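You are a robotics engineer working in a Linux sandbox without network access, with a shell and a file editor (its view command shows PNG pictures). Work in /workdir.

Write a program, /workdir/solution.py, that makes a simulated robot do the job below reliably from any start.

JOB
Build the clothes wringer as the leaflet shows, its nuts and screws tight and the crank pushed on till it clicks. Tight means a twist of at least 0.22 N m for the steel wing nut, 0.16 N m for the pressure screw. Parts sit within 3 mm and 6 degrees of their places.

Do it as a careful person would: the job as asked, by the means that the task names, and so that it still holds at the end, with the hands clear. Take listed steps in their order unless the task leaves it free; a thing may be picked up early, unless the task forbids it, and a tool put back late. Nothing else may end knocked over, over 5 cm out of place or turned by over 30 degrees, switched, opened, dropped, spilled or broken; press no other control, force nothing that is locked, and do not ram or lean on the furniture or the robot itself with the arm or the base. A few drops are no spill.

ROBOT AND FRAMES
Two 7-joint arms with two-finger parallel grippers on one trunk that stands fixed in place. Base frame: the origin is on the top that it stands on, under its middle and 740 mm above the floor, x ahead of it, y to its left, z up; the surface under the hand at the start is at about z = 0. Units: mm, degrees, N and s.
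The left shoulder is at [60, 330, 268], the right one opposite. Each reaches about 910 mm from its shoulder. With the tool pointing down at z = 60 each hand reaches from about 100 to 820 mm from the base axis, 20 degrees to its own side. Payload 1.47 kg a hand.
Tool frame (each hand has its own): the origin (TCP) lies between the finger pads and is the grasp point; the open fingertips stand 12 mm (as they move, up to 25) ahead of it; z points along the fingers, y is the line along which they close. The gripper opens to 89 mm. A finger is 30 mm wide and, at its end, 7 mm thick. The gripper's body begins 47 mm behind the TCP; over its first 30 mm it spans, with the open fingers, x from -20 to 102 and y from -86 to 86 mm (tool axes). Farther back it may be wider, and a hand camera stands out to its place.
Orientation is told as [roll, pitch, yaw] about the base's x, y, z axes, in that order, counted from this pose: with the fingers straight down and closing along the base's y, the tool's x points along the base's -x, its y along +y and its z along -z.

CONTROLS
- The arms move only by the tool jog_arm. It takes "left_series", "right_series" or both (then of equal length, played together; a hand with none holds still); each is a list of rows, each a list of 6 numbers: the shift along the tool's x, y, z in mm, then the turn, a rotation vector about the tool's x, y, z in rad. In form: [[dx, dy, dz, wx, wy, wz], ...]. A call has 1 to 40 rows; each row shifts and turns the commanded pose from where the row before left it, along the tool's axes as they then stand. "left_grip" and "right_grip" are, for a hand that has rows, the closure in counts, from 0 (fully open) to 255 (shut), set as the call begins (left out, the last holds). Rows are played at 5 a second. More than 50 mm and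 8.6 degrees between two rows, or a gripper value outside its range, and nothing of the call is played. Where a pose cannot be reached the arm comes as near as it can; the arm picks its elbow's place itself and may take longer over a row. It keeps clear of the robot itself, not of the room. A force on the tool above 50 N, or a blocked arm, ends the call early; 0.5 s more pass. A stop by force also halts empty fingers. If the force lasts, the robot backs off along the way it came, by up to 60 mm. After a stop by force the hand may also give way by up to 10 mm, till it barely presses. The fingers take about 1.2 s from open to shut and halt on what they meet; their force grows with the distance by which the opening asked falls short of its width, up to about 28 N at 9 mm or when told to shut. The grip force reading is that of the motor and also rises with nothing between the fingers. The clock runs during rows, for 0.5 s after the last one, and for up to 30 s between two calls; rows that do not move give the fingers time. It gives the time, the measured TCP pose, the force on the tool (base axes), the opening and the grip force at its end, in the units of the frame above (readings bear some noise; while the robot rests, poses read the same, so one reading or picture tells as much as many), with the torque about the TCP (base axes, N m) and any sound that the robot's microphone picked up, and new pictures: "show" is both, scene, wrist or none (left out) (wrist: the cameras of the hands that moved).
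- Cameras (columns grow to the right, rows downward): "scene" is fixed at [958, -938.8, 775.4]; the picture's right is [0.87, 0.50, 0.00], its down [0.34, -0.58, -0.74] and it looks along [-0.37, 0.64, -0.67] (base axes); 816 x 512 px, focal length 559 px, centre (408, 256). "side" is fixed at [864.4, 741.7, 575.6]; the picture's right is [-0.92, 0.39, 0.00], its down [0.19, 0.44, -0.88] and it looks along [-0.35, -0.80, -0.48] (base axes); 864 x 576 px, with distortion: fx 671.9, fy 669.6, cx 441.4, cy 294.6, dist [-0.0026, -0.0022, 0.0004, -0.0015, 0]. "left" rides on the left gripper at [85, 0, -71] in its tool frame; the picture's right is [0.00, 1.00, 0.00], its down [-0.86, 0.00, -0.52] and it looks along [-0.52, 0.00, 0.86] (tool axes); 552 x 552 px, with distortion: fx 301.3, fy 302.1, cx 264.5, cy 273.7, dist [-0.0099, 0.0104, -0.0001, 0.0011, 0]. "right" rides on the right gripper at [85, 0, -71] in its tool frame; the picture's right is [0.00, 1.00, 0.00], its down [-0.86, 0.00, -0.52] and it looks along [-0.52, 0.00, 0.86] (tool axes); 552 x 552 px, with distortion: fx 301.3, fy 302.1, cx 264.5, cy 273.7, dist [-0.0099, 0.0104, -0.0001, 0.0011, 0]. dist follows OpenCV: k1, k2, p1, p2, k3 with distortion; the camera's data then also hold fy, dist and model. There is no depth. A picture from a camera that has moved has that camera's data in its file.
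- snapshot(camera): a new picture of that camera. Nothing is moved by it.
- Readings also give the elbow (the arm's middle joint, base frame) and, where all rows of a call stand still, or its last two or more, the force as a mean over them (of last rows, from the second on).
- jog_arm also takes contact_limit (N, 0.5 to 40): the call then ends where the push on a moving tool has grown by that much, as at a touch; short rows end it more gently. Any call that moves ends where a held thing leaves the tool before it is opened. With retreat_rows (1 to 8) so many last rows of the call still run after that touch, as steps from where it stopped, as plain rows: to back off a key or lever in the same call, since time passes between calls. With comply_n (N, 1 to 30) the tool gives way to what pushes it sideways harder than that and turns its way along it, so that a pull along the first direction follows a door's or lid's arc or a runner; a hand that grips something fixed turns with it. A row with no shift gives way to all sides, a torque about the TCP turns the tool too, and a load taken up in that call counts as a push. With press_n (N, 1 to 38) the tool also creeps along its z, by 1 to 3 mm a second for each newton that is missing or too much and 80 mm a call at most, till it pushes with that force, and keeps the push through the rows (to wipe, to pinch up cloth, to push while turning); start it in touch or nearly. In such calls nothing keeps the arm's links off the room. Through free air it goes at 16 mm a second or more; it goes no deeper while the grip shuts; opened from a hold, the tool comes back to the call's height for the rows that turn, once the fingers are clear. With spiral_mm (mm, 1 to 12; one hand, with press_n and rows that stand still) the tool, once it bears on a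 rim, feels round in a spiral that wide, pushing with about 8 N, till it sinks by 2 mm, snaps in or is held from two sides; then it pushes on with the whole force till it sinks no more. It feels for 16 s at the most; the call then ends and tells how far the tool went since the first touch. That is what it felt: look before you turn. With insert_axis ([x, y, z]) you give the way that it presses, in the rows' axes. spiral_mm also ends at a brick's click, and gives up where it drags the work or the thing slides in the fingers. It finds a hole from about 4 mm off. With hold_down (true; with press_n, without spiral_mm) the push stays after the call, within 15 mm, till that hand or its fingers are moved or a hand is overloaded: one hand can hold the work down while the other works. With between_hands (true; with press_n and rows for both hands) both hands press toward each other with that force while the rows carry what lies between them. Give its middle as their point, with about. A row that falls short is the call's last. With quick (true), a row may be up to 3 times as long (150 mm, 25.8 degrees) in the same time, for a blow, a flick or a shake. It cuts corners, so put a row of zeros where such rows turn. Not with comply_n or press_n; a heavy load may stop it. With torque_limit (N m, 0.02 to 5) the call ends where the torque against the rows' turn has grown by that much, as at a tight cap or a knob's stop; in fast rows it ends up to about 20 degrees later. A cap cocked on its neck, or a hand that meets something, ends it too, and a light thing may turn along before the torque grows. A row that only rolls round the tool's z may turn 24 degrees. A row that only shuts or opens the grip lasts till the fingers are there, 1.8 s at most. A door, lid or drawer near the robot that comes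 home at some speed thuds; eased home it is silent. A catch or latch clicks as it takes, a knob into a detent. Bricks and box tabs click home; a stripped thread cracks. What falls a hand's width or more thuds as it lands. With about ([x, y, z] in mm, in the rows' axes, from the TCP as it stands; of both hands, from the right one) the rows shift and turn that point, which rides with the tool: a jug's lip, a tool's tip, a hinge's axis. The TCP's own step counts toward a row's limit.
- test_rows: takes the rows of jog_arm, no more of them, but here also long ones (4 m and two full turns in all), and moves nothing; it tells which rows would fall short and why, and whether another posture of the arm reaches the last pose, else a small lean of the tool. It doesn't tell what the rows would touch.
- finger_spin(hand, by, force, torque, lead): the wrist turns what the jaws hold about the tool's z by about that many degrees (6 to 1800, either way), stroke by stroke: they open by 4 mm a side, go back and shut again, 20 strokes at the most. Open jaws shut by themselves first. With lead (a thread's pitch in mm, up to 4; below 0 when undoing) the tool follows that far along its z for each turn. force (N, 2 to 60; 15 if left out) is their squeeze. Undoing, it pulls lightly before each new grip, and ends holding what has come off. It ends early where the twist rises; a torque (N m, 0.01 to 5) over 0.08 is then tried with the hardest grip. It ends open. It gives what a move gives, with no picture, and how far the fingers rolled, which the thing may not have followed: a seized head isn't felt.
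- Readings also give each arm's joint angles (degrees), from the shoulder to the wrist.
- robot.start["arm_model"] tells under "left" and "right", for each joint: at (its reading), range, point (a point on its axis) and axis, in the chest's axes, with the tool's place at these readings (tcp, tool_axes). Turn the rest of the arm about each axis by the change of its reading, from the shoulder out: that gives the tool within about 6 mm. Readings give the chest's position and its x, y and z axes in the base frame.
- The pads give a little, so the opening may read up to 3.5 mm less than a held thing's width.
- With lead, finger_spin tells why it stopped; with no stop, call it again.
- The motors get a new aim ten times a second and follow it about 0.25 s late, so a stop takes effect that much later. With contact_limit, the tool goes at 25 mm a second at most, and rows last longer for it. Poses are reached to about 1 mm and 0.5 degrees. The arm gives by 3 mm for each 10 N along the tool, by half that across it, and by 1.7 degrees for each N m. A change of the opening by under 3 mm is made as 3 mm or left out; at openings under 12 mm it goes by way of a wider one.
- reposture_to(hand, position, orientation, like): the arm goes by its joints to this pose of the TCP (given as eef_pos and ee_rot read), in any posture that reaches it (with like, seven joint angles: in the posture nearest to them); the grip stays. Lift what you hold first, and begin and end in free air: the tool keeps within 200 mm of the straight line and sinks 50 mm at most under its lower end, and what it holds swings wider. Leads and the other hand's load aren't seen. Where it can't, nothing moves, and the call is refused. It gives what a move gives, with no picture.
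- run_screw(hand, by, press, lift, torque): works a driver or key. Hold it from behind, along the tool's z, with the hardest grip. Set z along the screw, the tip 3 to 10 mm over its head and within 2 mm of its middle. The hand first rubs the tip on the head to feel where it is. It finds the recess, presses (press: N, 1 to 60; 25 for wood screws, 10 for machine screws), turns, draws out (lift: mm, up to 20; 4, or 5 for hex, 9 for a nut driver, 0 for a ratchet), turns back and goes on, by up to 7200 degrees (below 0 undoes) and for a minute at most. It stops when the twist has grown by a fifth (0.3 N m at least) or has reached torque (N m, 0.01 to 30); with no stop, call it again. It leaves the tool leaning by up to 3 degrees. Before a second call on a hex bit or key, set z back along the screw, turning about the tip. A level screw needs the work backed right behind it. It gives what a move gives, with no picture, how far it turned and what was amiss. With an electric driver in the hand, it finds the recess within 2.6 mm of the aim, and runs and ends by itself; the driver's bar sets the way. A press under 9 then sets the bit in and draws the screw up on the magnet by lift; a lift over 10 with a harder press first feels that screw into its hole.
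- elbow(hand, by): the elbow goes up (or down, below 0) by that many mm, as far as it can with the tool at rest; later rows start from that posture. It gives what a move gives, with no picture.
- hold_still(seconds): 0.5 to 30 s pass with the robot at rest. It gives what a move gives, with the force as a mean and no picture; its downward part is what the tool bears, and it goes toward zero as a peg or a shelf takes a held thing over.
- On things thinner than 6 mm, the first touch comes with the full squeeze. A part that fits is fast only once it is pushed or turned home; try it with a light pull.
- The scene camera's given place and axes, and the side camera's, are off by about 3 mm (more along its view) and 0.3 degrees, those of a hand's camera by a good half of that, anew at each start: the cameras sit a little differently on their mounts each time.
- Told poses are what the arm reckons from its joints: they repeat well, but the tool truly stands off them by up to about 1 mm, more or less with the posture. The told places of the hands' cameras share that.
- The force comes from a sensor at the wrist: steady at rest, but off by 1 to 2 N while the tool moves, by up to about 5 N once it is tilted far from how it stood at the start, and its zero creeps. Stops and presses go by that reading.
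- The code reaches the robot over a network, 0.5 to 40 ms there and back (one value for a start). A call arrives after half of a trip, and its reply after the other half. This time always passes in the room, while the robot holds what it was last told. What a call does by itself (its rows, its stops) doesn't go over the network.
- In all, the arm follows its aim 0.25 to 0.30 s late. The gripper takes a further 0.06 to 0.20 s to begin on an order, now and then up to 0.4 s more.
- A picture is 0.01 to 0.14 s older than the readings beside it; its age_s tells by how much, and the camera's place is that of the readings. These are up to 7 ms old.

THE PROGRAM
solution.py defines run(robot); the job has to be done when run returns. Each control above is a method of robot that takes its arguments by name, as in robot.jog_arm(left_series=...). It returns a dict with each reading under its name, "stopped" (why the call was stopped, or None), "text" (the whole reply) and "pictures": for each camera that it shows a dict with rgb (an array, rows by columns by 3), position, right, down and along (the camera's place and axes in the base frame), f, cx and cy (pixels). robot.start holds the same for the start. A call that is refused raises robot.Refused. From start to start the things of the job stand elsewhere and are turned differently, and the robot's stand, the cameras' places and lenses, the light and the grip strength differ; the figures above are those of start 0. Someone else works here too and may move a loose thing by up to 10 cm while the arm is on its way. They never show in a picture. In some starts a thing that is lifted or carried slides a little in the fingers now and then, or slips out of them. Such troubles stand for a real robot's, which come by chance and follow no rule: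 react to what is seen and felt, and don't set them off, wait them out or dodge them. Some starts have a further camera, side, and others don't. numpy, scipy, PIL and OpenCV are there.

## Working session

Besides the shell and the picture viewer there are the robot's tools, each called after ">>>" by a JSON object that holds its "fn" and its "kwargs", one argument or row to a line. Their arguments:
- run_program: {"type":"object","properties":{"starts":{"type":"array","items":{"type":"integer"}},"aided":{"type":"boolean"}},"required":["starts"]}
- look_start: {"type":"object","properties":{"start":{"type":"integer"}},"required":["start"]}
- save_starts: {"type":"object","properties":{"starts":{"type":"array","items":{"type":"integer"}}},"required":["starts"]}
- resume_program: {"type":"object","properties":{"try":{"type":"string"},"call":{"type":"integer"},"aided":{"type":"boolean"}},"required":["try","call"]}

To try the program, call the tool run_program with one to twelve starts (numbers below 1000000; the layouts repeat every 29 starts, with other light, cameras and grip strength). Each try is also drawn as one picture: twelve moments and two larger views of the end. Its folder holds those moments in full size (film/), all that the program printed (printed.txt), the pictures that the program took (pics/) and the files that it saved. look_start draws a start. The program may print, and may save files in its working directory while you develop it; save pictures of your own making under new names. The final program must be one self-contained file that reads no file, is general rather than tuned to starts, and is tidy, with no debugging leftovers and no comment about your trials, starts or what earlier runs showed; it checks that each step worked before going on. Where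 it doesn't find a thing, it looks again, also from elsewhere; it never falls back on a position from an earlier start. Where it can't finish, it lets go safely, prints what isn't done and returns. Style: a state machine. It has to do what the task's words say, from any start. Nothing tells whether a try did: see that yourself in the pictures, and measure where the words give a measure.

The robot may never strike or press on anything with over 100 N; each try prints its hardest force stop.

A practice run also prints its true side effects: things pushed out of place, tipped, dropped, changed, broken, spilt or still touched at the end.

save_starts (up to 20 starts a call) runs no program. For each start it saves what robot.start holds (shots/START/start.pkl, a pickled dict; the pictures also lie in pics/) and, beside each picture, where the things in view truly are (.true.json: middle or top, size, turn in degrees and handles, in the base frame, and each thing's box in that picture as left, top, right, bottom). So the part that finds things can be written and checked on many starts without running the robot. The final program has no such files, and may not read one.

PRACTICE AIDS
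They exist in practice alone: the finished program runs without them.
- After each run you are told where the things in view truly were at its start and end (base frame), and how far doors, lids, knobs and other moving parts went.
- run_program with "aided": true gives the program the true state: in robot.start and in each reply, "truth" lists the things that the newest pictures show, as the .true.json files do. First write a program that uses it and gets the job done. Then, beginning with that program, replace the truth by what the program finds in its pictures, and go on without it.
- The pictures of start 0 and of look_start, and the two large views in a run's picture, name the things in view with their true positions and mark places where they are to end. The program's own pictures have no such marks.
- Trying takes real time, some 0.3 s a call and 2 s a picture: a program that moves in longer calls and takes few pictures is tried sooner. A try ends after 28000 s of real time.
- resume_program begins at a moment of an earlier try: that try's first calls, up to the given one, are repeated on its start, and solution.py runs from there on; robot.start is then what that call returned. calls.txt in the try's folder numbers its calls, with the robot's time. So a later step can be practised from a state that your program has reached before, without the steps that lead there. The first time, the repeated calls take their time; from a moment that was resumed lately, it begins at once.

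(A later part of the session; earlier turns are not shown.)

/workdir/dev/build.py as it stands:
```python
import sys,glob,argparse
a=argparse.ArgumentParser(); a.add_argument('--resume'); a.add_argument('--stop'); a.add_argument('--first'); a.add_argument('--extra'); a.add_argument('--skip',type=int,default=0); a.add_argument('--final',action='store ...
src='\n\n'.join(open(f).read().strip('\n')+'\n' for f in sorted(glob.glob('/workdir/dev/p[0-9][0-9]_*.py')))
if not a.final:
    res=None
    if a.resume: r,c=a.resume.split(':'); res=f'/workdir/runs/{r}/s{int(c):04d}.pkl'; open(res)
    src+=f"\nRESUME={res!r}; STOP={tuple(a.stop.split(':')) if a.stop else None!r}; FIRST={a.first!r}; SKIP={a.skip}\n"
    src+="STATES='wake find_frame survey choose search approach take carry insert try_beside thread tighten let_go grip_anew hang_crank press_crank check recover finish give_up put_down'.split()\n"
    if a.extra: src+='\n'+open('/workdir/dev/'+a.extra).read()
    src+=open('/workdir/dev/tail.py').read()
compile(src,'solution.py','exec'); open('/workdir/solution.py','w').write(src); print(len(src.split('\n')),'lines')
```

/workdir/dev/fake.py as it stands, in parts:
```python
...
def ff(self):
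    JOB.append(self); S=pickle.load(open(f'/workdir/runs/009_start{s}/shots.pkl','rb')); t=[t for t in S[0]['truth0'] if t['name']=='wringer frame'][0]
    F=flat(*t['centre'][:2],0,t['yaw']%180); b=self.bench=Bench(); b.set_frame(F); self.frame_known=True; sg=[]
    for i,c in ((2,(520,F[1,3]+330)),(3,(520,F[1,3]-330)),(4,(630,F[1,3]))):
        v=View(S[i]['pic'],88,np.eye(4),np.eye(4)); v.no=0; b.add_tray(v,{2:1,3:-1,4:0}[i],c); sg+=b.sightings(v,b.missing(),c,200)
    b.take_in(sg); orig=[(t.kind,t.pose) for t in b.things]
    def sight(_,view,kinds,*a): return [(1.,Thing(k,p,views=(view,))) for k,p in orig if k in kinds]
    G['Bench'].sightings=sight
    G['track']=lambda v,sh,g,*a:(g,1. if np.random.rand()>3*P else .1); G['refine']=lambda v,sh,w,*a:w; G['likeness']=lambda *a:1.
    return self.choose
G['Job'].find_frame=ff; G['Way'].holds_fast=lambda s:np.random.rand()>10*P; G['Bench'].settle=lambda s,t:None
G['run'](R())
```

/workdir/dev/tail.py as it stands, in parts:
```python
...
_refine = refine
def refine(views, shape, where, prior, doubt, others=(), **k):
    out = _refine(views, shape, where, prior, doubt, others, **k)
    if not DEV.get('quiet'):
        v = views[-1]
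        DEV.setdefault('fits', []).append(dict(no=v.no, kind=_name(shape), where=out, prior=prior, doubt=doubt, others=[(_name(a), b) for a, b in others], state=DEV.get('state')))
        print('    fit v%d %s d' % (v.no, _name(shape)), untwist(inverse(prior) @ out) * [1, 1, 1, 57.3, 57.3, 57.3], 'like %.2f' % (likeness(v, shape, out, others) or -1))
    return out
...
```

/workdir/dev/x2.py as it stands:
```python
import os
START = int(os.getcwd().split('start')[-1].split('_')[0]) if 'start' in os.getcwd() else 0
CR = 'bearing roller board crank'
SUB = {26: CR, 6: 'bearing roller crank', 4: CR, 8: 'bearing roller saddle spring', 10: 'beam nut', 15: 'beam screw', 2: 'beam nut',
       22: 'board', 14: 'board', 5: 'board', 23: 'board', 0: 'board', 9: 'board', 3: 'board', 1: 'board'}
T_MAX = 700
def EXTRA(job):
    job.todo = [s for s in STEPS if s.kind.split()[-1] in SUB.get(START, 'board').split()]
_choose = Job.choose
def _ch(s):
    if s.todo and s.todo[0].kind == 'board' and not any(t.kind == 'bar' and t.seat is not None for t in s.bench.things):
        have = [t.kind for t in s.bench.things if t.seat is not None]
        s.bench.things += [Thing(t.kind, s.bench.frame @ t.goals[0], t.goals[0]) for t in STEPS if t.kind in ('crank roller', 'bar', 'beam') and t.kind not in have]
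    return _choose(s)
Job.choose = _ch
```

```bash
cd /workdir/dev; sed -i 's/^def refine(views, shape, where, prior, doubt, others=(), \*\*k):/def refine(views, shape, where, prior, doubt, others=(), *a, **k):/; s/out = _refine(views, shape, where, prior, doubt, others, \*\*k)/out = _refine(views, shape, where, prior, doubt, others, *a, **k)/' tail.py
sed -i "s/; G\['refine'\]=lambda v,sh,w,\*a:w/; G['_refine']=lambda v,sh,w,p,d,o=(),r=():w/; s/ G\['Bench'\].settle=lambda s,t:None//" fake.py; tail -4 fake.py; python build.py; (python fake.py 1 & python fake.py 5; wait) 2>&1 | tail -3;  python build.py --extra x2.py
```

```text
    G['track']=lambda v,sh,g,*a:(g,1. if np.random.rand()>3*P else .1); G['_refine']=lambda v,sh,w,p,d,o=(),r=():w; G['likeness']=lambda *a:1.
    return self.choose
G['Job'].find_frame=ff; G['Way'].holds_fast=lambda s:np.random.rand()>10*P;
G['run'](R())
2118 lines
END ('finish', None) calls 479 t 852.6000000000455 real 28
END ('finish', None) calls 536 t 977.7000000000677 real 28
2134 lines
```

>>> {"fn": "run_program", "kwargs": {
  "starts": [26,4,6,8,10,15,22,14,5,23,0,9],
  "aided": true
}}

```text
start 26: the program ran to its end; ended at 592 s after 314 calls; force stops 0; side effects: none; picture: runs/018_start26/film.png
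truly, at the start (base frame, mm): wringer frame middle [472.0, -199.0, 104.0], turned 88.0 degrees; drip pan middle [542.0, 16.0, 14.0], turned -176.0 degrees; plain roller middle [535.0, -424.0, 24.0], turned 85.0 degrees; crank roller middle [529.0, -496.0, 24.0], turned 85.0 degrees; brass bearing middle [622.0, -576.0, 14.0], turned -2.0 degrees; saddle block middle [466.0, -550.0, 18.0], turned -31.0 degrees; coil spring middle [600.0, -208.0, 16.0], turned 90.0 degrees; feed board middle [480.0, -643.0, 22.0], turned 169.0 degrees; brass bearing middle [563.0, -568.0, 14.0], turned 85.0 degrees; saddle block middle [409.0, -555.0, 18.0], turned 85.0 degrees; coil spring middle [660.0, -208.0, 16.0], turned 90.0 degrees; feed board middle [529.0, 226.0, 20.0], turned -176.0 degrees; pressure bar middle [538.0, 84.0, 20.0], turned -176.0 degrees; top beam middle [534.0, 153.0, 22.0], turned -176.0 degrees; steel wing nut middle [660.0, -320.0, 14.0], turned 90.0 degrees; pressure screw middle [602.0, -320.0, 29.0], turned 90.0 degrees
truly, at the end (base frame, mm): wringer frame middle [472.0, -199.0, 104.0], turned 88.0 degrees; drip pan middle [542.0, 16.0, 14.0], turned -176.0 degrees; plain roller middle [471.0, -201.0, 70.0], turned 178.0 degrees; crank roller middle [472.0, -187.0, 110.0], turned 178.0 degrees; brass bearing middle [477.0, -82.0, 66.0], turned 88.0 degrees; saddle block middle [466.0, -550.0, 18.0], turned -31.0 degrees; coil spring middle [600.0, -208.0, 16.0], turned 90.0 degrees; feed board middle [525.0, -200.0, 78.0], turned 88.0 degrees; brass bearing middle [467.0, -318.0, 66.0], turned 88.0 degrees; saddle block middle [409.0, -555.0, 18.0], turned 85.0 degrees; coil spring middle [660.0, -208.0, 16.0], turned 90.0 degrees; feed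 board middle [420.0, -197.0, 78.0], turned 88.0 degrees; pressure bar middle [538.0, 84.0, 20.0], turned -176.0 degrees; top beam middle [534.0, 153.0, 22.0], turned -176.0 degrees; steel wing nut middle [660.0, -320.0, 14.0], turned 90.0 degrees; pressure screw middle [602.0, -320.0, 29.0], turned 90.0 degrees
END ('finish', None) calls 314 t 591.8 real 2941

start 4: the program ran to its end; ended at 453 s after 234 calls; force stops 0; side effects: none; picture: runs/018_start4/film.png
truly, at the start (base frame, mm): wringer frame middle [466.0, -228.0, 104.0], turned 91.0 degrees; drip pan middle [523.0, 7.0, 14.0], turned 177.0 degrees; plain roller middle [518.0, -434.0, 24.0], turned 94.0 degrees; crank roller middle [523.0, -506.0, 24.0], turned 94.0 degrees; brass bearing middle [660.0, -559.0, 14.0], turned -118.0 degrees; saddle block middle [488.0, -577.0, 18.0], turned 94.0 degrees; coil spring middle [600.0, -208.0, 16.0], turned 90.0 degrees; feed board middle [533.0, -639.0, 20.0], turned -176.0 degrees; brass bearing middle [568.0, -572.0, 14.0], turned 94.0 degrees; saddle block middle [414.0, -583.0, 18.0], turned 94.0 degrees; coil spring middle [660.0, -208.0, 16.0], turned 90.0 degrees; feed board middle [533.0, 217.0, 20.0], turned 177.0 degrees; pressure bar middle [526.0, 76.0, 20.0], turned 177.0 degrees; top beam middle [529.0, 145.0, 22.0], turned 177.0 degrees; steel wing nut middle [660.0, -320.0, 14.0], turned 90.0 degrees; pressure screw middle [602.0, -320.0, 29.0], turned 90.0 degrees
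truly, at the end (base frame, mm): wringer frame middle [466.0, -228.0, 104.0], turned 91.0 degrees; drip pan middle [523.0, 7.0, 14.0], turned 177.0 degrees; plain roller middle [466.0, -227.0, 70.0], turned -179.0 degrees; crank roller middle [466.0, -215.0, 110.0], turned -179.0 degrees; brass bearing middle [464.0, -110.0, 66.0], turned -89.0 degrees; saddle block middle [488.0, -577.0, 18.0], turned 94.0 degrees; coil spring middle [600.0, -208.0, 16.0], turned 90.0 degrees; feed board middle [519.0, -226.0, 78.0], turned 91.0 degrees; brass bearing middle [468.0, -346.0, 66.0], turned 91.0 degrees; saddle block middle [414.0, -583.0, 18.0], turned 94.0 degrees; coil spring middle [660.0, -208.0, 16.0], turned 90.0 degrees; feed board middle [413.0, -228.0, 78.0], turned 91.0 degrees; pressure bar middle [526.0, 76.0, 20.0], turned 177.0 degrees; top beam middle [529.0, 145.0, 22.0], turned 177.0 degrees; steel wing nut middle [660.0, -320.0, 14.0], turned 90.0 degrees; pressure screw middle [602.0, -320.0, 29.0], turned 90.0 degrees
END ('finish', None) calls 234 t 453.1 real 2211

start 6: the program ran to its end; ended at 494 s after 292 calls; force stops 0; side effects: none; picture: runs/018_start6/film.png
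truly, at the start (base frame, mm): wringer frame middle [450.0, -214.0, 104.0], turned 81.0 degrees; drip pan middle [551.0, 12.0, 14.0], turned -176.0 degrees; plain roller middle [516.0, -434.0, 24.0], turned 93.0 degrees; crank roller middle [519.0, -506.0, 24.0], turned 93.0 degrees; brass bearing middle [638.0, -569.0, 14.0], turned 93.0 degrees; saddle block middle [483.0, -576.0, 18.0], turned 93.0 degrees; coil spring middle [612.0, -206.0, 16.0], turned 86.0 degrees; feed board middle [526.0, -639.0, 20.0], turned -177.0 degrees; brass bearing middle [563.0, -572.0, 14.0], turned 93.0 degrees; saddle block middle [408.0, -580.0, 18.0], turned 93.0 degrees; coil spring middle [672.0, -210.0, 16.0], turned 86.0 degrees; feed board middle [484.0, 245.0, 22.0], turned 168.0 degrees; pressure bar middle [546.0, 81.0, 20.0], turned -176.0 degrees; top beam middle [542.0, 150.0, 22.0], turned -176.0 degrees; steel wing nut middle [664.0, -322.0, 14.0], turned 86.0 degrees; pressure screw middle [606.0, -318.0, 29.0], turned 86.0 degrees
truly, at the end (base frame, mm): wringer frame middle [450.0, -214.0, 104.0], turned 81.0 degrees; drip pan middle [551.0, 12.0, 14.0], turned -176.0 degrees; plain roller middle [450.0, -214.0, 70.0], turned 171.0 degrees; crank roller middle [452.0, -202.0, 110.0], turned 171.0 degrees; brass bearing middle [468.0, -98.0, 66.0], turned 81.0 degrees; saddle block middle [483.0, -576.0, 18.0], turned 93.0 degrees; coil spring middle [612.0, -206.0, 16.0], turned 86.0 degrees; feed board middle [526.0, -639.0, 20.0], turned -177.0 degrees; brass bearing middle [432.0, -331.0, 66.0], turned 81.0 degrees; saddle block middle [408.0, -580.0, 18.0], turned 93.0 degrees; coil spring middle [672.0, -210.0, 16.0], turned 86.0 degrees; feed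 board middle [484.0, 245.0, 22.0], turned 168.0 degrees; pressure bar middle [546.0, 81.0, 20.0], turned -176.0 degrees; top beam middle [542.0, 150.0, 22.0], turned -176.0 degrees; steel wing nut middle [664.0, -322.0, 14.0], turned 86.0 degrees; pressure screw middle [606.0, -318.0, 29.0], turned 86.0 degrees
END ('finish', 'crank') calls 292 t 494.4 real 2313

start 8: the program ran to its end; ended at 449 s after 231 calls; force stops 0; side effects: none; picture: runs/018_start8/film.png
truly, at the start (base frame, mm): wringer frame middle [441.0, -11.0, 104.0], turned 87.0 degrees; drip pan middle [520.0, 204.0, 14.0], turned -179.0 degrees; plain roller middle [530.0, -228.0, 24.0], turned 95.0 degrees; crank roller middle [536.0, -300.0, 24.0], turned 95.0 degrees; brass bearing middle [656.0, -359.0, 14.0], turned 95.0 degrees; saddle block middle [501.0, -372.0, 18.0], turned 95.0 degrees; coil spring middle [607.0, -10.0, 16.0], turned 91.0 degrees; feed board middle [512.0, -464.0, 22.0], turned -14.0 degrees; brass bearing middle [581.0, -365.0, 14.0], turned 95.0 degrees; saddle block middle [427.0, -378.0, 18.0], turned 95.0 degrees; coil spring middle [667.0, -9.0, 16.0], turned 91.0 degrees; feed board middle [516.0, 415.0, 20.0], turned -179.0 degrees; pressure bar middle [519.0, 273.0, 20.0], turned -179.0 degrees; top beam middle [517.0, 342.0, 22.0], turned -179.0 degrees; steel wing nut middle [669.0, -121.0, 14.0], turned 91.0 degrees; pressure screw middle [611.0, -122.0, 29.0], turned 91.0 degrees
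truly, at the end (base frame, mm): wringer frame middle [441.0, -11.0, 104.0], turned 87.0 degrees; drip pan middle [520.0, 204.0, 14.0], turned -179.0 degrees; plain roller middle [441.0, -11.0, 70.0], turned 177.0 degrees; crank roller middle [442.0, 5.0, 110.0], turned 177.0 degrees; brass bearing middle [447.0, 107.0, 66.0], turned 87.0 degrees; saddle block middle [434.0, -129.0, 136.0], turned 87.0 degrees; coil spring middle [432.0, -129.0, 150.0], turned 90.0 degrees; feed board middle [512.0, -464.0, 22.0], turned -14.0 degrees; brass bearing middle [435.0, -129.0, 66.0], turned 87.0 degrees; saddle block middle [447.0, 108.0, 138.0], turned -93.0 degrees; coil spring middle [446.0, 108.0, 152.0], turned 87.0 degrees; feed board middle [516.0, 415.0, 20.0], turned -179.0 degrees; pressure bar middle [519.0, 273.0, 20.0], turned -179.0 degrees; top beam middle [517.0, 342.0, 22.0], turned -179.0 degrees; steel wing nut middle [669.0, -121.0, 14.0], turned 91.0 degrees; pressure screw middle [611.0, -122.0, 29.0], turned 91.0 degrees
END ('finish', None) calls 231 t 449.1 real 2067

start 10: the program ran to its end; ended at 458 s after 194 calls; force stops 0; side effects: none; picture: runs/018_start10/film.png
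truly, at the start (base frame, mm): wringer frame middle [444.0, -209.0, 104.0], turned 88.0 degrees; drip pan middle [516.0, 6.0, 14.0], turned -179.0 degrees; plain roller middle [536.0, -433.0, 24.0], turned 86.0 degrees; crank roller middle [531.0, -505.0, 24.0], turned 86.0 degrees; brass bearing middle [645.0, -622.0, 14.0], turned 154.0 degrees; saddle block middle [484.0, -596.0, 18.0], turned 81.0 degrees; coil spring middle [600.0, -208.0, 16.0], turned 90.0 degrees; feed board middle [466.0, -663.0, 22.0], turned 176.0 degrees; brass bearing middle [567.0, -576.0, 14.0], turned 86.0 degrees; saddle block middle [412.0, -566.0, 18.0], turned 86.0 degrees; coil spring middle [660.0, -208.0, 16.0], turned 90.0 degrees; feed board middle [512.0, 217.0, 20.0], turned -179.0 degrees; pressure bar middle [514.0, 75.0, 20.0], turned -179.0 degrees; top beam middle [513.0, 144.0, 22.0], turned -179.0 degrees; steel wing nut middle [660.0, -320.0, 14.0], turned 90.0 degrees; pressure screw middle [602.0, -320.0, 29.0], turned 90.0 degrees
truly, at the end (base frame, mm): wringer frame middle [444.0, -209.0, 104.0], turned 87.0 degrees; drip pan middle [516.0, 6.0, 14.0], turned -179.0 degrees; plain roller middle [536.0, -433.0, 24.0], turned 86.0 degrees; crank roller middle [531.0, -505.0, 24.0], turned 86.0 degrees; brass bearing middle [645.0, -622.0, 14.0], turned 154.0 degrees; saddle block middle [484.0, -596.0, 18.0], turned 81.0 degrees; coil spring middle [600.0, -208.0, 16.0], turned 90.0 degrees; feed board middle [466.0, -663.0, 22.0], turned 176.0 degrees; brass bearing middle [567.0, -576.0, 14.0], turned 86.0 degrees; saddle block middle [412.0, -566.0, 18.0], turned 86.0 degrees; coil spring middle [660.0, -208.0, 16.0], turned 90.0 degrees; feed board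 middle [512.0, 217.0, 20.0], turned -179.0 degrees; pressure bar middle [514.0, 75.0, 20.0], turned -179.0 degrees; top beam middle [445.0, -209.0, 192.0], turned -93.0 degrees; steel wing nut middle [418.0, -326.0, 210.0], turned 85.0 degrees; pressure screw middle [602.0, -320.0, 29.0], turned 90.0 degrees
END ('finish', None) calls 194 t 457.8 real 2537

start 15: the program ran to its end; ended at 511 s after 223 calls; force stops 0; side effects: none; picture: runs/018_start15/film.png
truly, at the start (base frame, mm): wringer frame middle [458.0, -202.0, 104.0], turned -82.0 degrees; drip pan middle [525.0, 4.0, 14.0], turned 180.0 degrees; plain roller middle [490.0, -444.0, 24.0], turned 100.0 degrees; crank roller middle [502.0, -515.0, 24.0], turned 100.0 degrees; brass bearing middle [627.0, -564.0, 14.0], turned 100.0 degrees; saddle block middle [474.0, -589.0, 18.0], turned 100.0 degrees; coil spring middle [610.0, -204.0, 16.0], turned 90.0 degrees; feed board middle [524.0, -647.0, 20.0], turned -170.0 degrees; brass bearing middle [553.0, -576.0, 14.0], turned 100.0 degrees; saddle block middle [400.0, -602.0, 18.0], turned 100.0 degrees; coil spring middle [670.0, -205.0, 16.0], turned 90.0 degrees; feed board middle [480.0, 226.0, 22.0], turned 0.0 degrees; pressure bar middle [525.0, 73.0, 20.0], turned 180.0 degrees; top beam middle [525.0, 142.0, 22.0], turned 180.0 degrees; steel wing nut middle [670.0, -317.0, 14.0], turned 90.0 degrees; pressure screw middle [612.0, -317.0, 29.0], turned 90.0 degrees
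truly, at the end (base frame, mm): wringer frame middle [458.0, -202.0, 104.0], turned -82.0 degrees; drip pan middle [525.0, 4.0, 14.0], turned 180.0 degrees; plain roller middle [490.0, -444.0, 24.0], turned 100.0 degrees; crank roller middle [502.0, -515.0, 24.0], turned 100.0 degrees; brass bearing middle [627.0, -564.0, 14.0], turned 100.0 degrees; saddle block middle [474.0, -589.0, 18.0], turned 100.0 degrees; coil spring middle [610.0, -204.0, 16.0], turned 90.0 degrees; feed board middle [524.0, -647.0, 20.0], turned -170.0 degrees; brass bearing middle [553.0, -576.0, 14.0], turned 100.0 degrees; saddle block middle [400.0, -602.0, 18.0], turned 100.0 degrees; coil spring middle [670.0, -205.0, 16.0], turned 90.0 degrees; feed board middle [480.0, 226.0, 22.0], turned 0.0 degrees; pressure bar middle [525.0, 73.0, 20.0], turned 180.0 degrees; top beam middle [458.0, -202.0, 192.0], turned -82.0 degrees; steel wing nut middle [670.0, -317.0, 14.0], turned 90.0 degrees; pressure screw middle [450.0, -144.0, 201.0], turned 166.0 degrees
END ('finish', None) calls 223 t 511.0 real 2848

start 22: the program ran to its end; ended at 191 s after 91 calls; force stops 0; side effects: none; picture: runs/018_start22/film.png
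truly, at the start (base frame, mm): wringer frame middle [454.0, -201.0, 104.0], turned 83.0 degrees; drip pan middle [525.0, 4.0, 14.0], turned -180.0 degrees; plain roller middle [528.0, -415.0, 24.0], turned 89.0 degrees; crank roller middle [528.0, -487.0, 24.0], turned 89.0 degrees; brass bearing middle [642.0, -557.0, 14.0], turned 89.0 degrees; saddle block middle [487.0, -556.0, 18.0], turned 89.0 degrees; coil spring middle [599.0, -203.0, 16.0], turned 90.0 degrees; feed board middle [526.0, -621.0, 20.0], turned 179.0 degrees; brass bearing middle [578.0, -544.0, 14.0], turned -69.0 degrees; saddle block middle [412.0, -555.0, 18.0], turned 89.0 degrees; coil spring middle [659.0, -203.0, 16.0], turned 90.0 degrees; feed board middle [573.0, 233.0, 22.0], turned 175.0 degrees; pressure bar middle [525.0, 73.0, 20.0], turned 180.0 degrees; top beam middle [525.0, 142.0, 22.0], turned 180.0 degrees; steel wing nut middle [659.0, -315.0, 14.0], turned 90.0 degrees; pressure screw middle [601.0, -315.0, 29.0], turned 90.0 degrees
truly, at the end (base frame, mm): wringer frame middle [454.0, -201.0, 104.0], turned 83.0 degrees; drip pan middle [525.0, 4.0, 14.0], turned -180.0 degrees; plain roller middle [528.0, -415.0, 24.0], turned 89.0 degrees; crank roller middle [528.0, -487.0, 24.0], turned 89.0 degrees; brass bearing middle [642.0, -557.0, 14.0], turned 89.0 degrees; saddle block middle [487.0, -556.0, 18.0], turned 89.0 degrees; coil spring middle [599.0, -203.0, 16.0], turned 90.0 degrees; feed board middle [506.0, -208.0, 78.0], turned -97.0 degrees; brass bearing middle [578.0, -544.0, 14.0], turned -69.0 degrees; saddle block middle [412.0, -555.0, 18.0], turned 89.0 degrees; coil spring middle [659.0, -203.0, 16.0], turned 90.0 degrees; feed board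 middle [402.0, -195.0, 78.0], turned 83.0 degrees; pressure bar middle [525.0, 73.0, 20.0], turned 180.0 degrees; top beam middle [525.0, 142.0, 22.0], turned 180.0 degrees; steel wing nut middle [659.0, -315.0, 14.0], turned 90.0 degrees; pressure screw middle [601.0, -315.0, 29.0], turned 90.0 degrees
END ('finish', None) calls 91 t 190.5 real 825

start 14: the program ran to its end; ended at 158 s after 72 calls; force stops 0; side effects: none; picture: runs/018_start14/film.png
truly, at the start (base frame, mm): wringer frame middle [467.0, -199.0, 104.0], turned 92.0 degrees; drip pan middle [525.0, 4.0, 14.0], turned 180.0 degrees; plain roller middle [525.0, -426.0, 24.0], turned 90.0 degrees; crank roller middle [525.0, -497.0, 24.0], turned 90.0 degrees; brass bearing middle [640.0, -565.0, 14.0], turned 90.0 degrees; saddle block middle [485.0, -565.0, 18.0], turned 90.0 degrees; coil spring middle [613.0, -202.0, 16.0], turned 93.0 degrees; feed board middle [548.0, -655.0, 22.0], turned 164.0 degrees; brass bearing middle [543.0, -556.0, 14.0], turned 57.0 degrees; saddle block middle [410.0, -565.0, 18.0], turned 90.0 degrees; coil spring middle [673.0, -199.0, 16.0], turned 93.0 degrees; feed board middle [470.0, 250.0, 20.0], turned -8.0 degrees; pressure bar middle [525.0, 73.0, 20.0], turned 180.0 degrees; top beam middle [468.0, 133.0, 21.0], turned -178.0 degrees; steel wing nut middle [679.0, -311.0, 14.0], turned 93.0 degrees; pressure screw middle [621.0, -314.0, 29.0], turned 93.0 degrees
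truly, at the end (base frame, mm): wringer frame middle [467.0, -199.0, 104.0], turned 92.0 degrees; drip pan middle [525.0, 4.0, 14.0], turned 180.0 degrees; plain roller middle [525.0, -426.0, 24.0], turned 90.0 degrees; crank roller middle [525.0, -497.0, 24.0], turned 90.0 degrees; brass bearing middle [640.0, -565.0, 14.0], turned 90.0 degrees; saddle block middle [485.0, -565.0, 18.0], turned 90.0 degrees; coil spring middle [613.0, -202.0, 16.0], turned 93.0 degrees; feed board middle [520.0, -197.0, 78.0], turned 92.0 degrees; brass bearing middle [543.0, -556.0, 14.0], turned 57.0 degrees; saddle block middle [410.0, -565.0, 18.0], turned 90.0 degrees; coil spring middle [673.0, -199.0, 16.0], turned 93.0 degrees; feed board middle [415.0, -199.0, 78.0], turned -88.0 degrees; pressure bar middle [525.0, 73.0, 20.0], turned 180.0 degrees; top beam middle [468.0, 133.0, 21.0], turned -178.0 degrees; steel wing nut middle [679.0, -311.0, 14.0], turned 93.0 degrees; pressure screw middle [621.0, -314.0, 29.0], turned 93.0 degrees
END ('finish', None) calls 72 t 157.7 real 673

start 5: the program ran to its end; ended at 156 s after 71 calls; force stops 0; side effects: none; picture: runs/018_start5/film.png
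truly, at the start (base frame, mm): wringer frame middle [450.0, -200.0, 104.0], turned 88.0 degrees; drip pan middle [521.0, 3.0, 14.0], turned -178.0 degrees; plain roller middle [539.0, -425.0, 24.0], turned 86.0 degrees; crank roller middle [535.0, -495.0, 24.0], turned 86.0 degrees; brass bearing middle [645.0, -571.0, 14.0], turned 86.0 degrees; saddle block middle [642.0, -636.0, 18.0], turned 159.0 degrees; coil spring middle [600.0, -208.0, 16.0], turned 90.0 degrees; feed board middle [466.0, -658.0, 22.0], turned -9.0 degrees; brass bearing middle [554.0, -588.0, 14.0], turned -80.0 degrees; saddle block middle [416.0, -557.0, 18.0], turned 86.0 degrees; coil spring middle [660.0, -208.0, 16.0], turned 90.0 degrees; feed board middle [540.0, 251.0, 21.0], turned 17.0 degrees; pressure bar middle [518.0, 72.0, 20.0], turned -178.0 degrees; top beam middle [516.0, 141.0, 22.0], turned -178.0 degrees; steel wing nut middle [660.0, -320.0, 14.0], turned 90.0 degrees; pressure screw middle [602.0, -320.0, 29.0], turned 90.0 degrees
truly, at the end (base frame, mm): wringer frame middle [450.0, -200.0, 104.0], turned 88.0 degrees; drip pan middle [521.0, 3.0, 14.0], turned -178.0 degrees; plain roller middle [539.0, -425.0, 24.0], turned 86.0 degrees; crank roller middle [535.0, -495.0, 24.0], turned 86.0 degrees; brass bearing middle [645.0, -571.0, 14.0], turned 86.0 degrees; saddle block middle [642.0, -636.0, 18.0], turned 159.0 degrees; coil spring middle [600.0, -208.0, 16.0], turned 90.0 degrees; feed board middle [502.0, -202.0, 78.0], turned 88.0 degrees; brass bearing middle [554.0, -588.0, 14.0], turned -80.0 degrees; saddle block middle [416.0, -557.0, 18.0], turned 86.0 degrees; coil spring middle [660.0, -208.0, 16.0], turned 90.0 degrees; feed board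 middle [397.0, -198.0, 78.0], turned -92.0 degrees; pressure bar middle [518.0, 72.0, 20.0], turned -178.0 degrees; top beam middle [516.0, 141.0, 22.0], turned -178.0 degrees; steel wing nut middle [660.0, -320.0, 14.0], turned 90.0 degrees; pressure screw middle [602.0, -320.0, 29.0], turned 90.0 degrees
END ('finish', None) calls 71 t 156.5 real 662

start 23: the program ran to its end; ended at 160 s after 73 calls; force stops 0; side effects: none; picture: runs/018_start23/film.png
truly, at the start (base frame, mm): wringer frame middle [441.0, -157.0, 104.0], turned -91.0 degrees; drip pan middle [537.0, 40.0, 14.0], turned -180.0 degrees; plain roller middle [523.0, -379.0, 24.0], turned 86.0 degrees; crank roller middle [518.0, -451.0, 24.0], turned 86.0 degrees; brass bearing middle [628.0, -527.0, 14.0], turned 86.0 degrees; saddle block middle [473.0, -516.0, 18.0], turned 86.0 degrees; coil spring middle [611.0, -159.0, 16.0], turned 89.0 degrees; feed board middle [509.0, -584.0, 20.0], turned 176.0 degrees; brass bearing middle [538.0, -519.0, 14.0], turned -89.0 degrees; saddle block middle [399.0, -511.0, 18.0], turned 86.0 degrees; coil spring middle [671.0, -160.0, 16.0], turned 89.0 degrees; feed board middle [537.0, 251.0, 20.0], turned -180.0 degrees; pressure bar middle [537.0, 109.0, 20.0], turned -180.0 degrees; top beam middle [485.0, 176.0, 20.0], turned 2.0 degrees; steel wing nut middle [669.0, -272.0, 14.0], turned 89.0 degrees; pressure screw middle [611.0, -271.0, 29.0], turned 89.0 degrees
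truly, at the end (base frame, mm): wringer frame middle [441.0, -157.0, 104.0], turned -91.0 degrees; drip pan middle [537.0, 40.0, 14.0], turned -180.0 degrees; plain roller middle [523.0, -379.0, 24.0], turned 86.0 degrees; crank roller middle [518.0, -451.0, 24.0], turned 86.0 degrees; brass bearing middle [628.0, -527.0, 14.0], turned 86.0 degrees; saddle block middle [473.0, -516.0, 18.0], turned 86.0 degrees; coil spring middle [611.0, -159.0, 16.0], turned 89.0 degrees; feed board middle [494.0, -158.0, 78.0], turned 89.0 degrees; brass bearing middle [538.0, -519.0, 14.0], turned -89.0 degrees; saddle block middle [399.0, -511.0, 18.0], turned 86.0 degrees; coil spring middle [671.0, -160.0, 16.0], turned 89.0 degrees; feed board middle [389.0, -156.0, 78.0], turned 88.0 degrees; pressure bar middle [537.0, 109.0, 20.0], turned -180.0 degrees; top beam middle [485.0, 176.0, 20.0], turned 2.0 degrees; steel wing nut middle [669.0, -272.0, 14.0], turned 89.0 degrees; pressure screw middle [611.0, -271.0, 29.0], turned 89.0 degrees
END ('finish', None) calls 73 t 160.4 real 740

start 0: the program ran to its end; ended at 176 s after 87 calls; force stops 0; side effects: none; picture: runs/018_start0/film.png
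truly, at the start (base frame, mm): wringer frame middle [462.0, -173.0, 104.0], turned 94.0 degrees; drip pan middle [535.0, 45.0, 14.0], turned -178.0 degrees; plain roller middle [525.0, -376.0, 24.0], turned 90.0 degrees; crank roller middle [525.0, -448.0, 24.0], turned 90.0 degrees; brass bearing middle [640.0, -515.0, 14.0], turned 90.0 degrees; saddle block middle [508.0, -512.0, 18.0], turned -130.0 degrees; coil spring middle [605.0, -167.0, 16.0], turned 88.0 degrees; feed board middle [553.0, -598.0, 21.0], turned 12.0 degrees; brass bearing middle [565.0, -515.0, 14.0], turned 90.0 degrees; saddle block middle [387.0, -511.0, 18.0], turned 114.0 degrees; coil spring middle [665.0, -169.0, 16.0], turned 88.0 degrees; feed board middle [569.0, 269.0, 22.0], turned 178.0 degrees; pressure bar middle [532.0, 114.0, 20.0], turned -178.0 degrees; top beam middle [530.0, 183.0, 22.0], turned -178.0 degrees; steel wing nut middle [661.0, -281.0, 14.0], turned 88.0 degrees; pressure screw middle [603.0, -279.0, 29.0], turned 88.0 degrees
truly, at the end (base frame, mm): wringer frame middle [462.0, -173.0, 104.0], turned 94.0 degrees; drip pan middle [535.0, 45.0, 14.0], turned -178.0 degrees; plain roller middle [525.0, -376.0, 24.0], turned 90.0 degrees; crank roller middle [525.0, -448.0, 24.0], turned 90.0 degrees; brass bearing middle [640.0, -515.0, 14.0], turned 90.0 degrees; saddle block middle [508.0, -512.0, 18.0], turned -130.0 degrees; coil spring middle [605.0, -167.0, 16.0], turned 88.0 degrees; feed board middle [514.0, -169.0, 78.0], turned 94.0 degrees; brass bearing middle [565.0, -515.0, 14.0], turned 90.0 degrees; saddle block middle [387.0, -511.0, 18.0], turned 114.0 degrees; coil spring middle [665.0, -169.0, 16.0], turned 88.0 degrees; feed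 board middle [410.0, -177.0, 78.0], turned 94.0 degrees; pressure bar middle [532.0, 114.0, 20.0], turned -178.0 degrees; top beam middle [530.0, 183.0, 22.0], turned -178.0 degrees; steel wing nut middle [661.0, -281.0, 14.0], turned 88.0 degrees; pressure screw middle [603.0, -279.0, 29.0], turned 88.0 degrees
END ('finish', None) calls 87 t 175.6 real 763

start 9: the program ran to its end; ended at 171 s after 75 calls; force stops 0; side effects: none; picture: runs/018_start9/film.png
truly, at the start (base frame, mm): wringer frame middle [444.0, -219.0, 104.0], turned 90.0 degrees; drip pan middle [535.0, -3.0, 14.0], turned 180.0 degrees; plain roller middle [536.0, -416.0, 24.0], turned 91.0 degrees; crank roller middle [536.0, -488.0, 24.0], turned 91.0 degrees; brass bearing middle [652.0, -555.0, 14.0], turned 91.0 degrees; saddle block middle [497.0, -557.0, 18.0], turned 91.0 degrees; coil spring middle [600.0, -208.0, 16.0], turned 90.0 degrees; feed board middle [538.0, -621.0, 20.0], turned -179.0 degrees; brass bearing middle [577.0, -556.0, 14.0], turned 91.0 degrees; saddle block middle [422.0, -557.0, 18.0], turned 91.0 degrees; coil spring middle [660.0, -208.0, 16.0], turned 90.0 degrees; feed board middle [536.0, 208.0, 20.0], turned 180.0 degrees; pressure bar middle [535.0, 66.0, 20.0], turned 180.0 degrees; top beam middle [536.0, 135.0, 22.0], turned 180.0 degrees; steel wing nut middle [660.0, -320.0, 14.0], turned 90.0 degrees; pressure screw middle [602.0, -320.0, 29.0], turned 90.0 degrees
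truly, at the end (base frame, mm): wringer frame middle [444.0, -219.0, 104.0], turned 90.0 degrees; drip pan middle [535.0, -3.0, 14.0], turned 180.0 degrees; plain roller middle [536.0, -416.0, 24.0], turned 91.0 degrees; crank roller middle [536.0, -488.0, 24.0], turned 91.0 degrees; brass bearing middle [652.0, -555.0, 14.0], turned 91.0 degrees; saddle block middle [497.0, -557.0, 18.0], turned 91.0 degrees; coil spring middle [600.0, -208.0, 16.0], turned 90.0 degrees; feed board middle [496.0, -219.0, 78.0], turned 90.0 degrees; brass bearing middle [577.0, -556.0, 14.0], turned 91.0 degrees; saddle block middle [422.0, -557.0, 18.0], turned 91.0 degrees; coil spring middle [660.0, -208.0, 16.0], turned 90.0 degrees; feed board middle [391.0, -218.0, 78.0], turned 90.0 degrees; pressure bar middle [535.0, 66.0, 20.0], turned 180.0 degrees; top beam middle [536.0, 135.0, 22.0], turned 180.0 degrees; steel wing nut middle [660.0, -320.0, 14.0], turned 90.0 degrees; pressure screw middle [602.0, -320.0, 29.0], turned 90.0 degrees
END ('finish', None) calls 75 t 171.3 real 726
```

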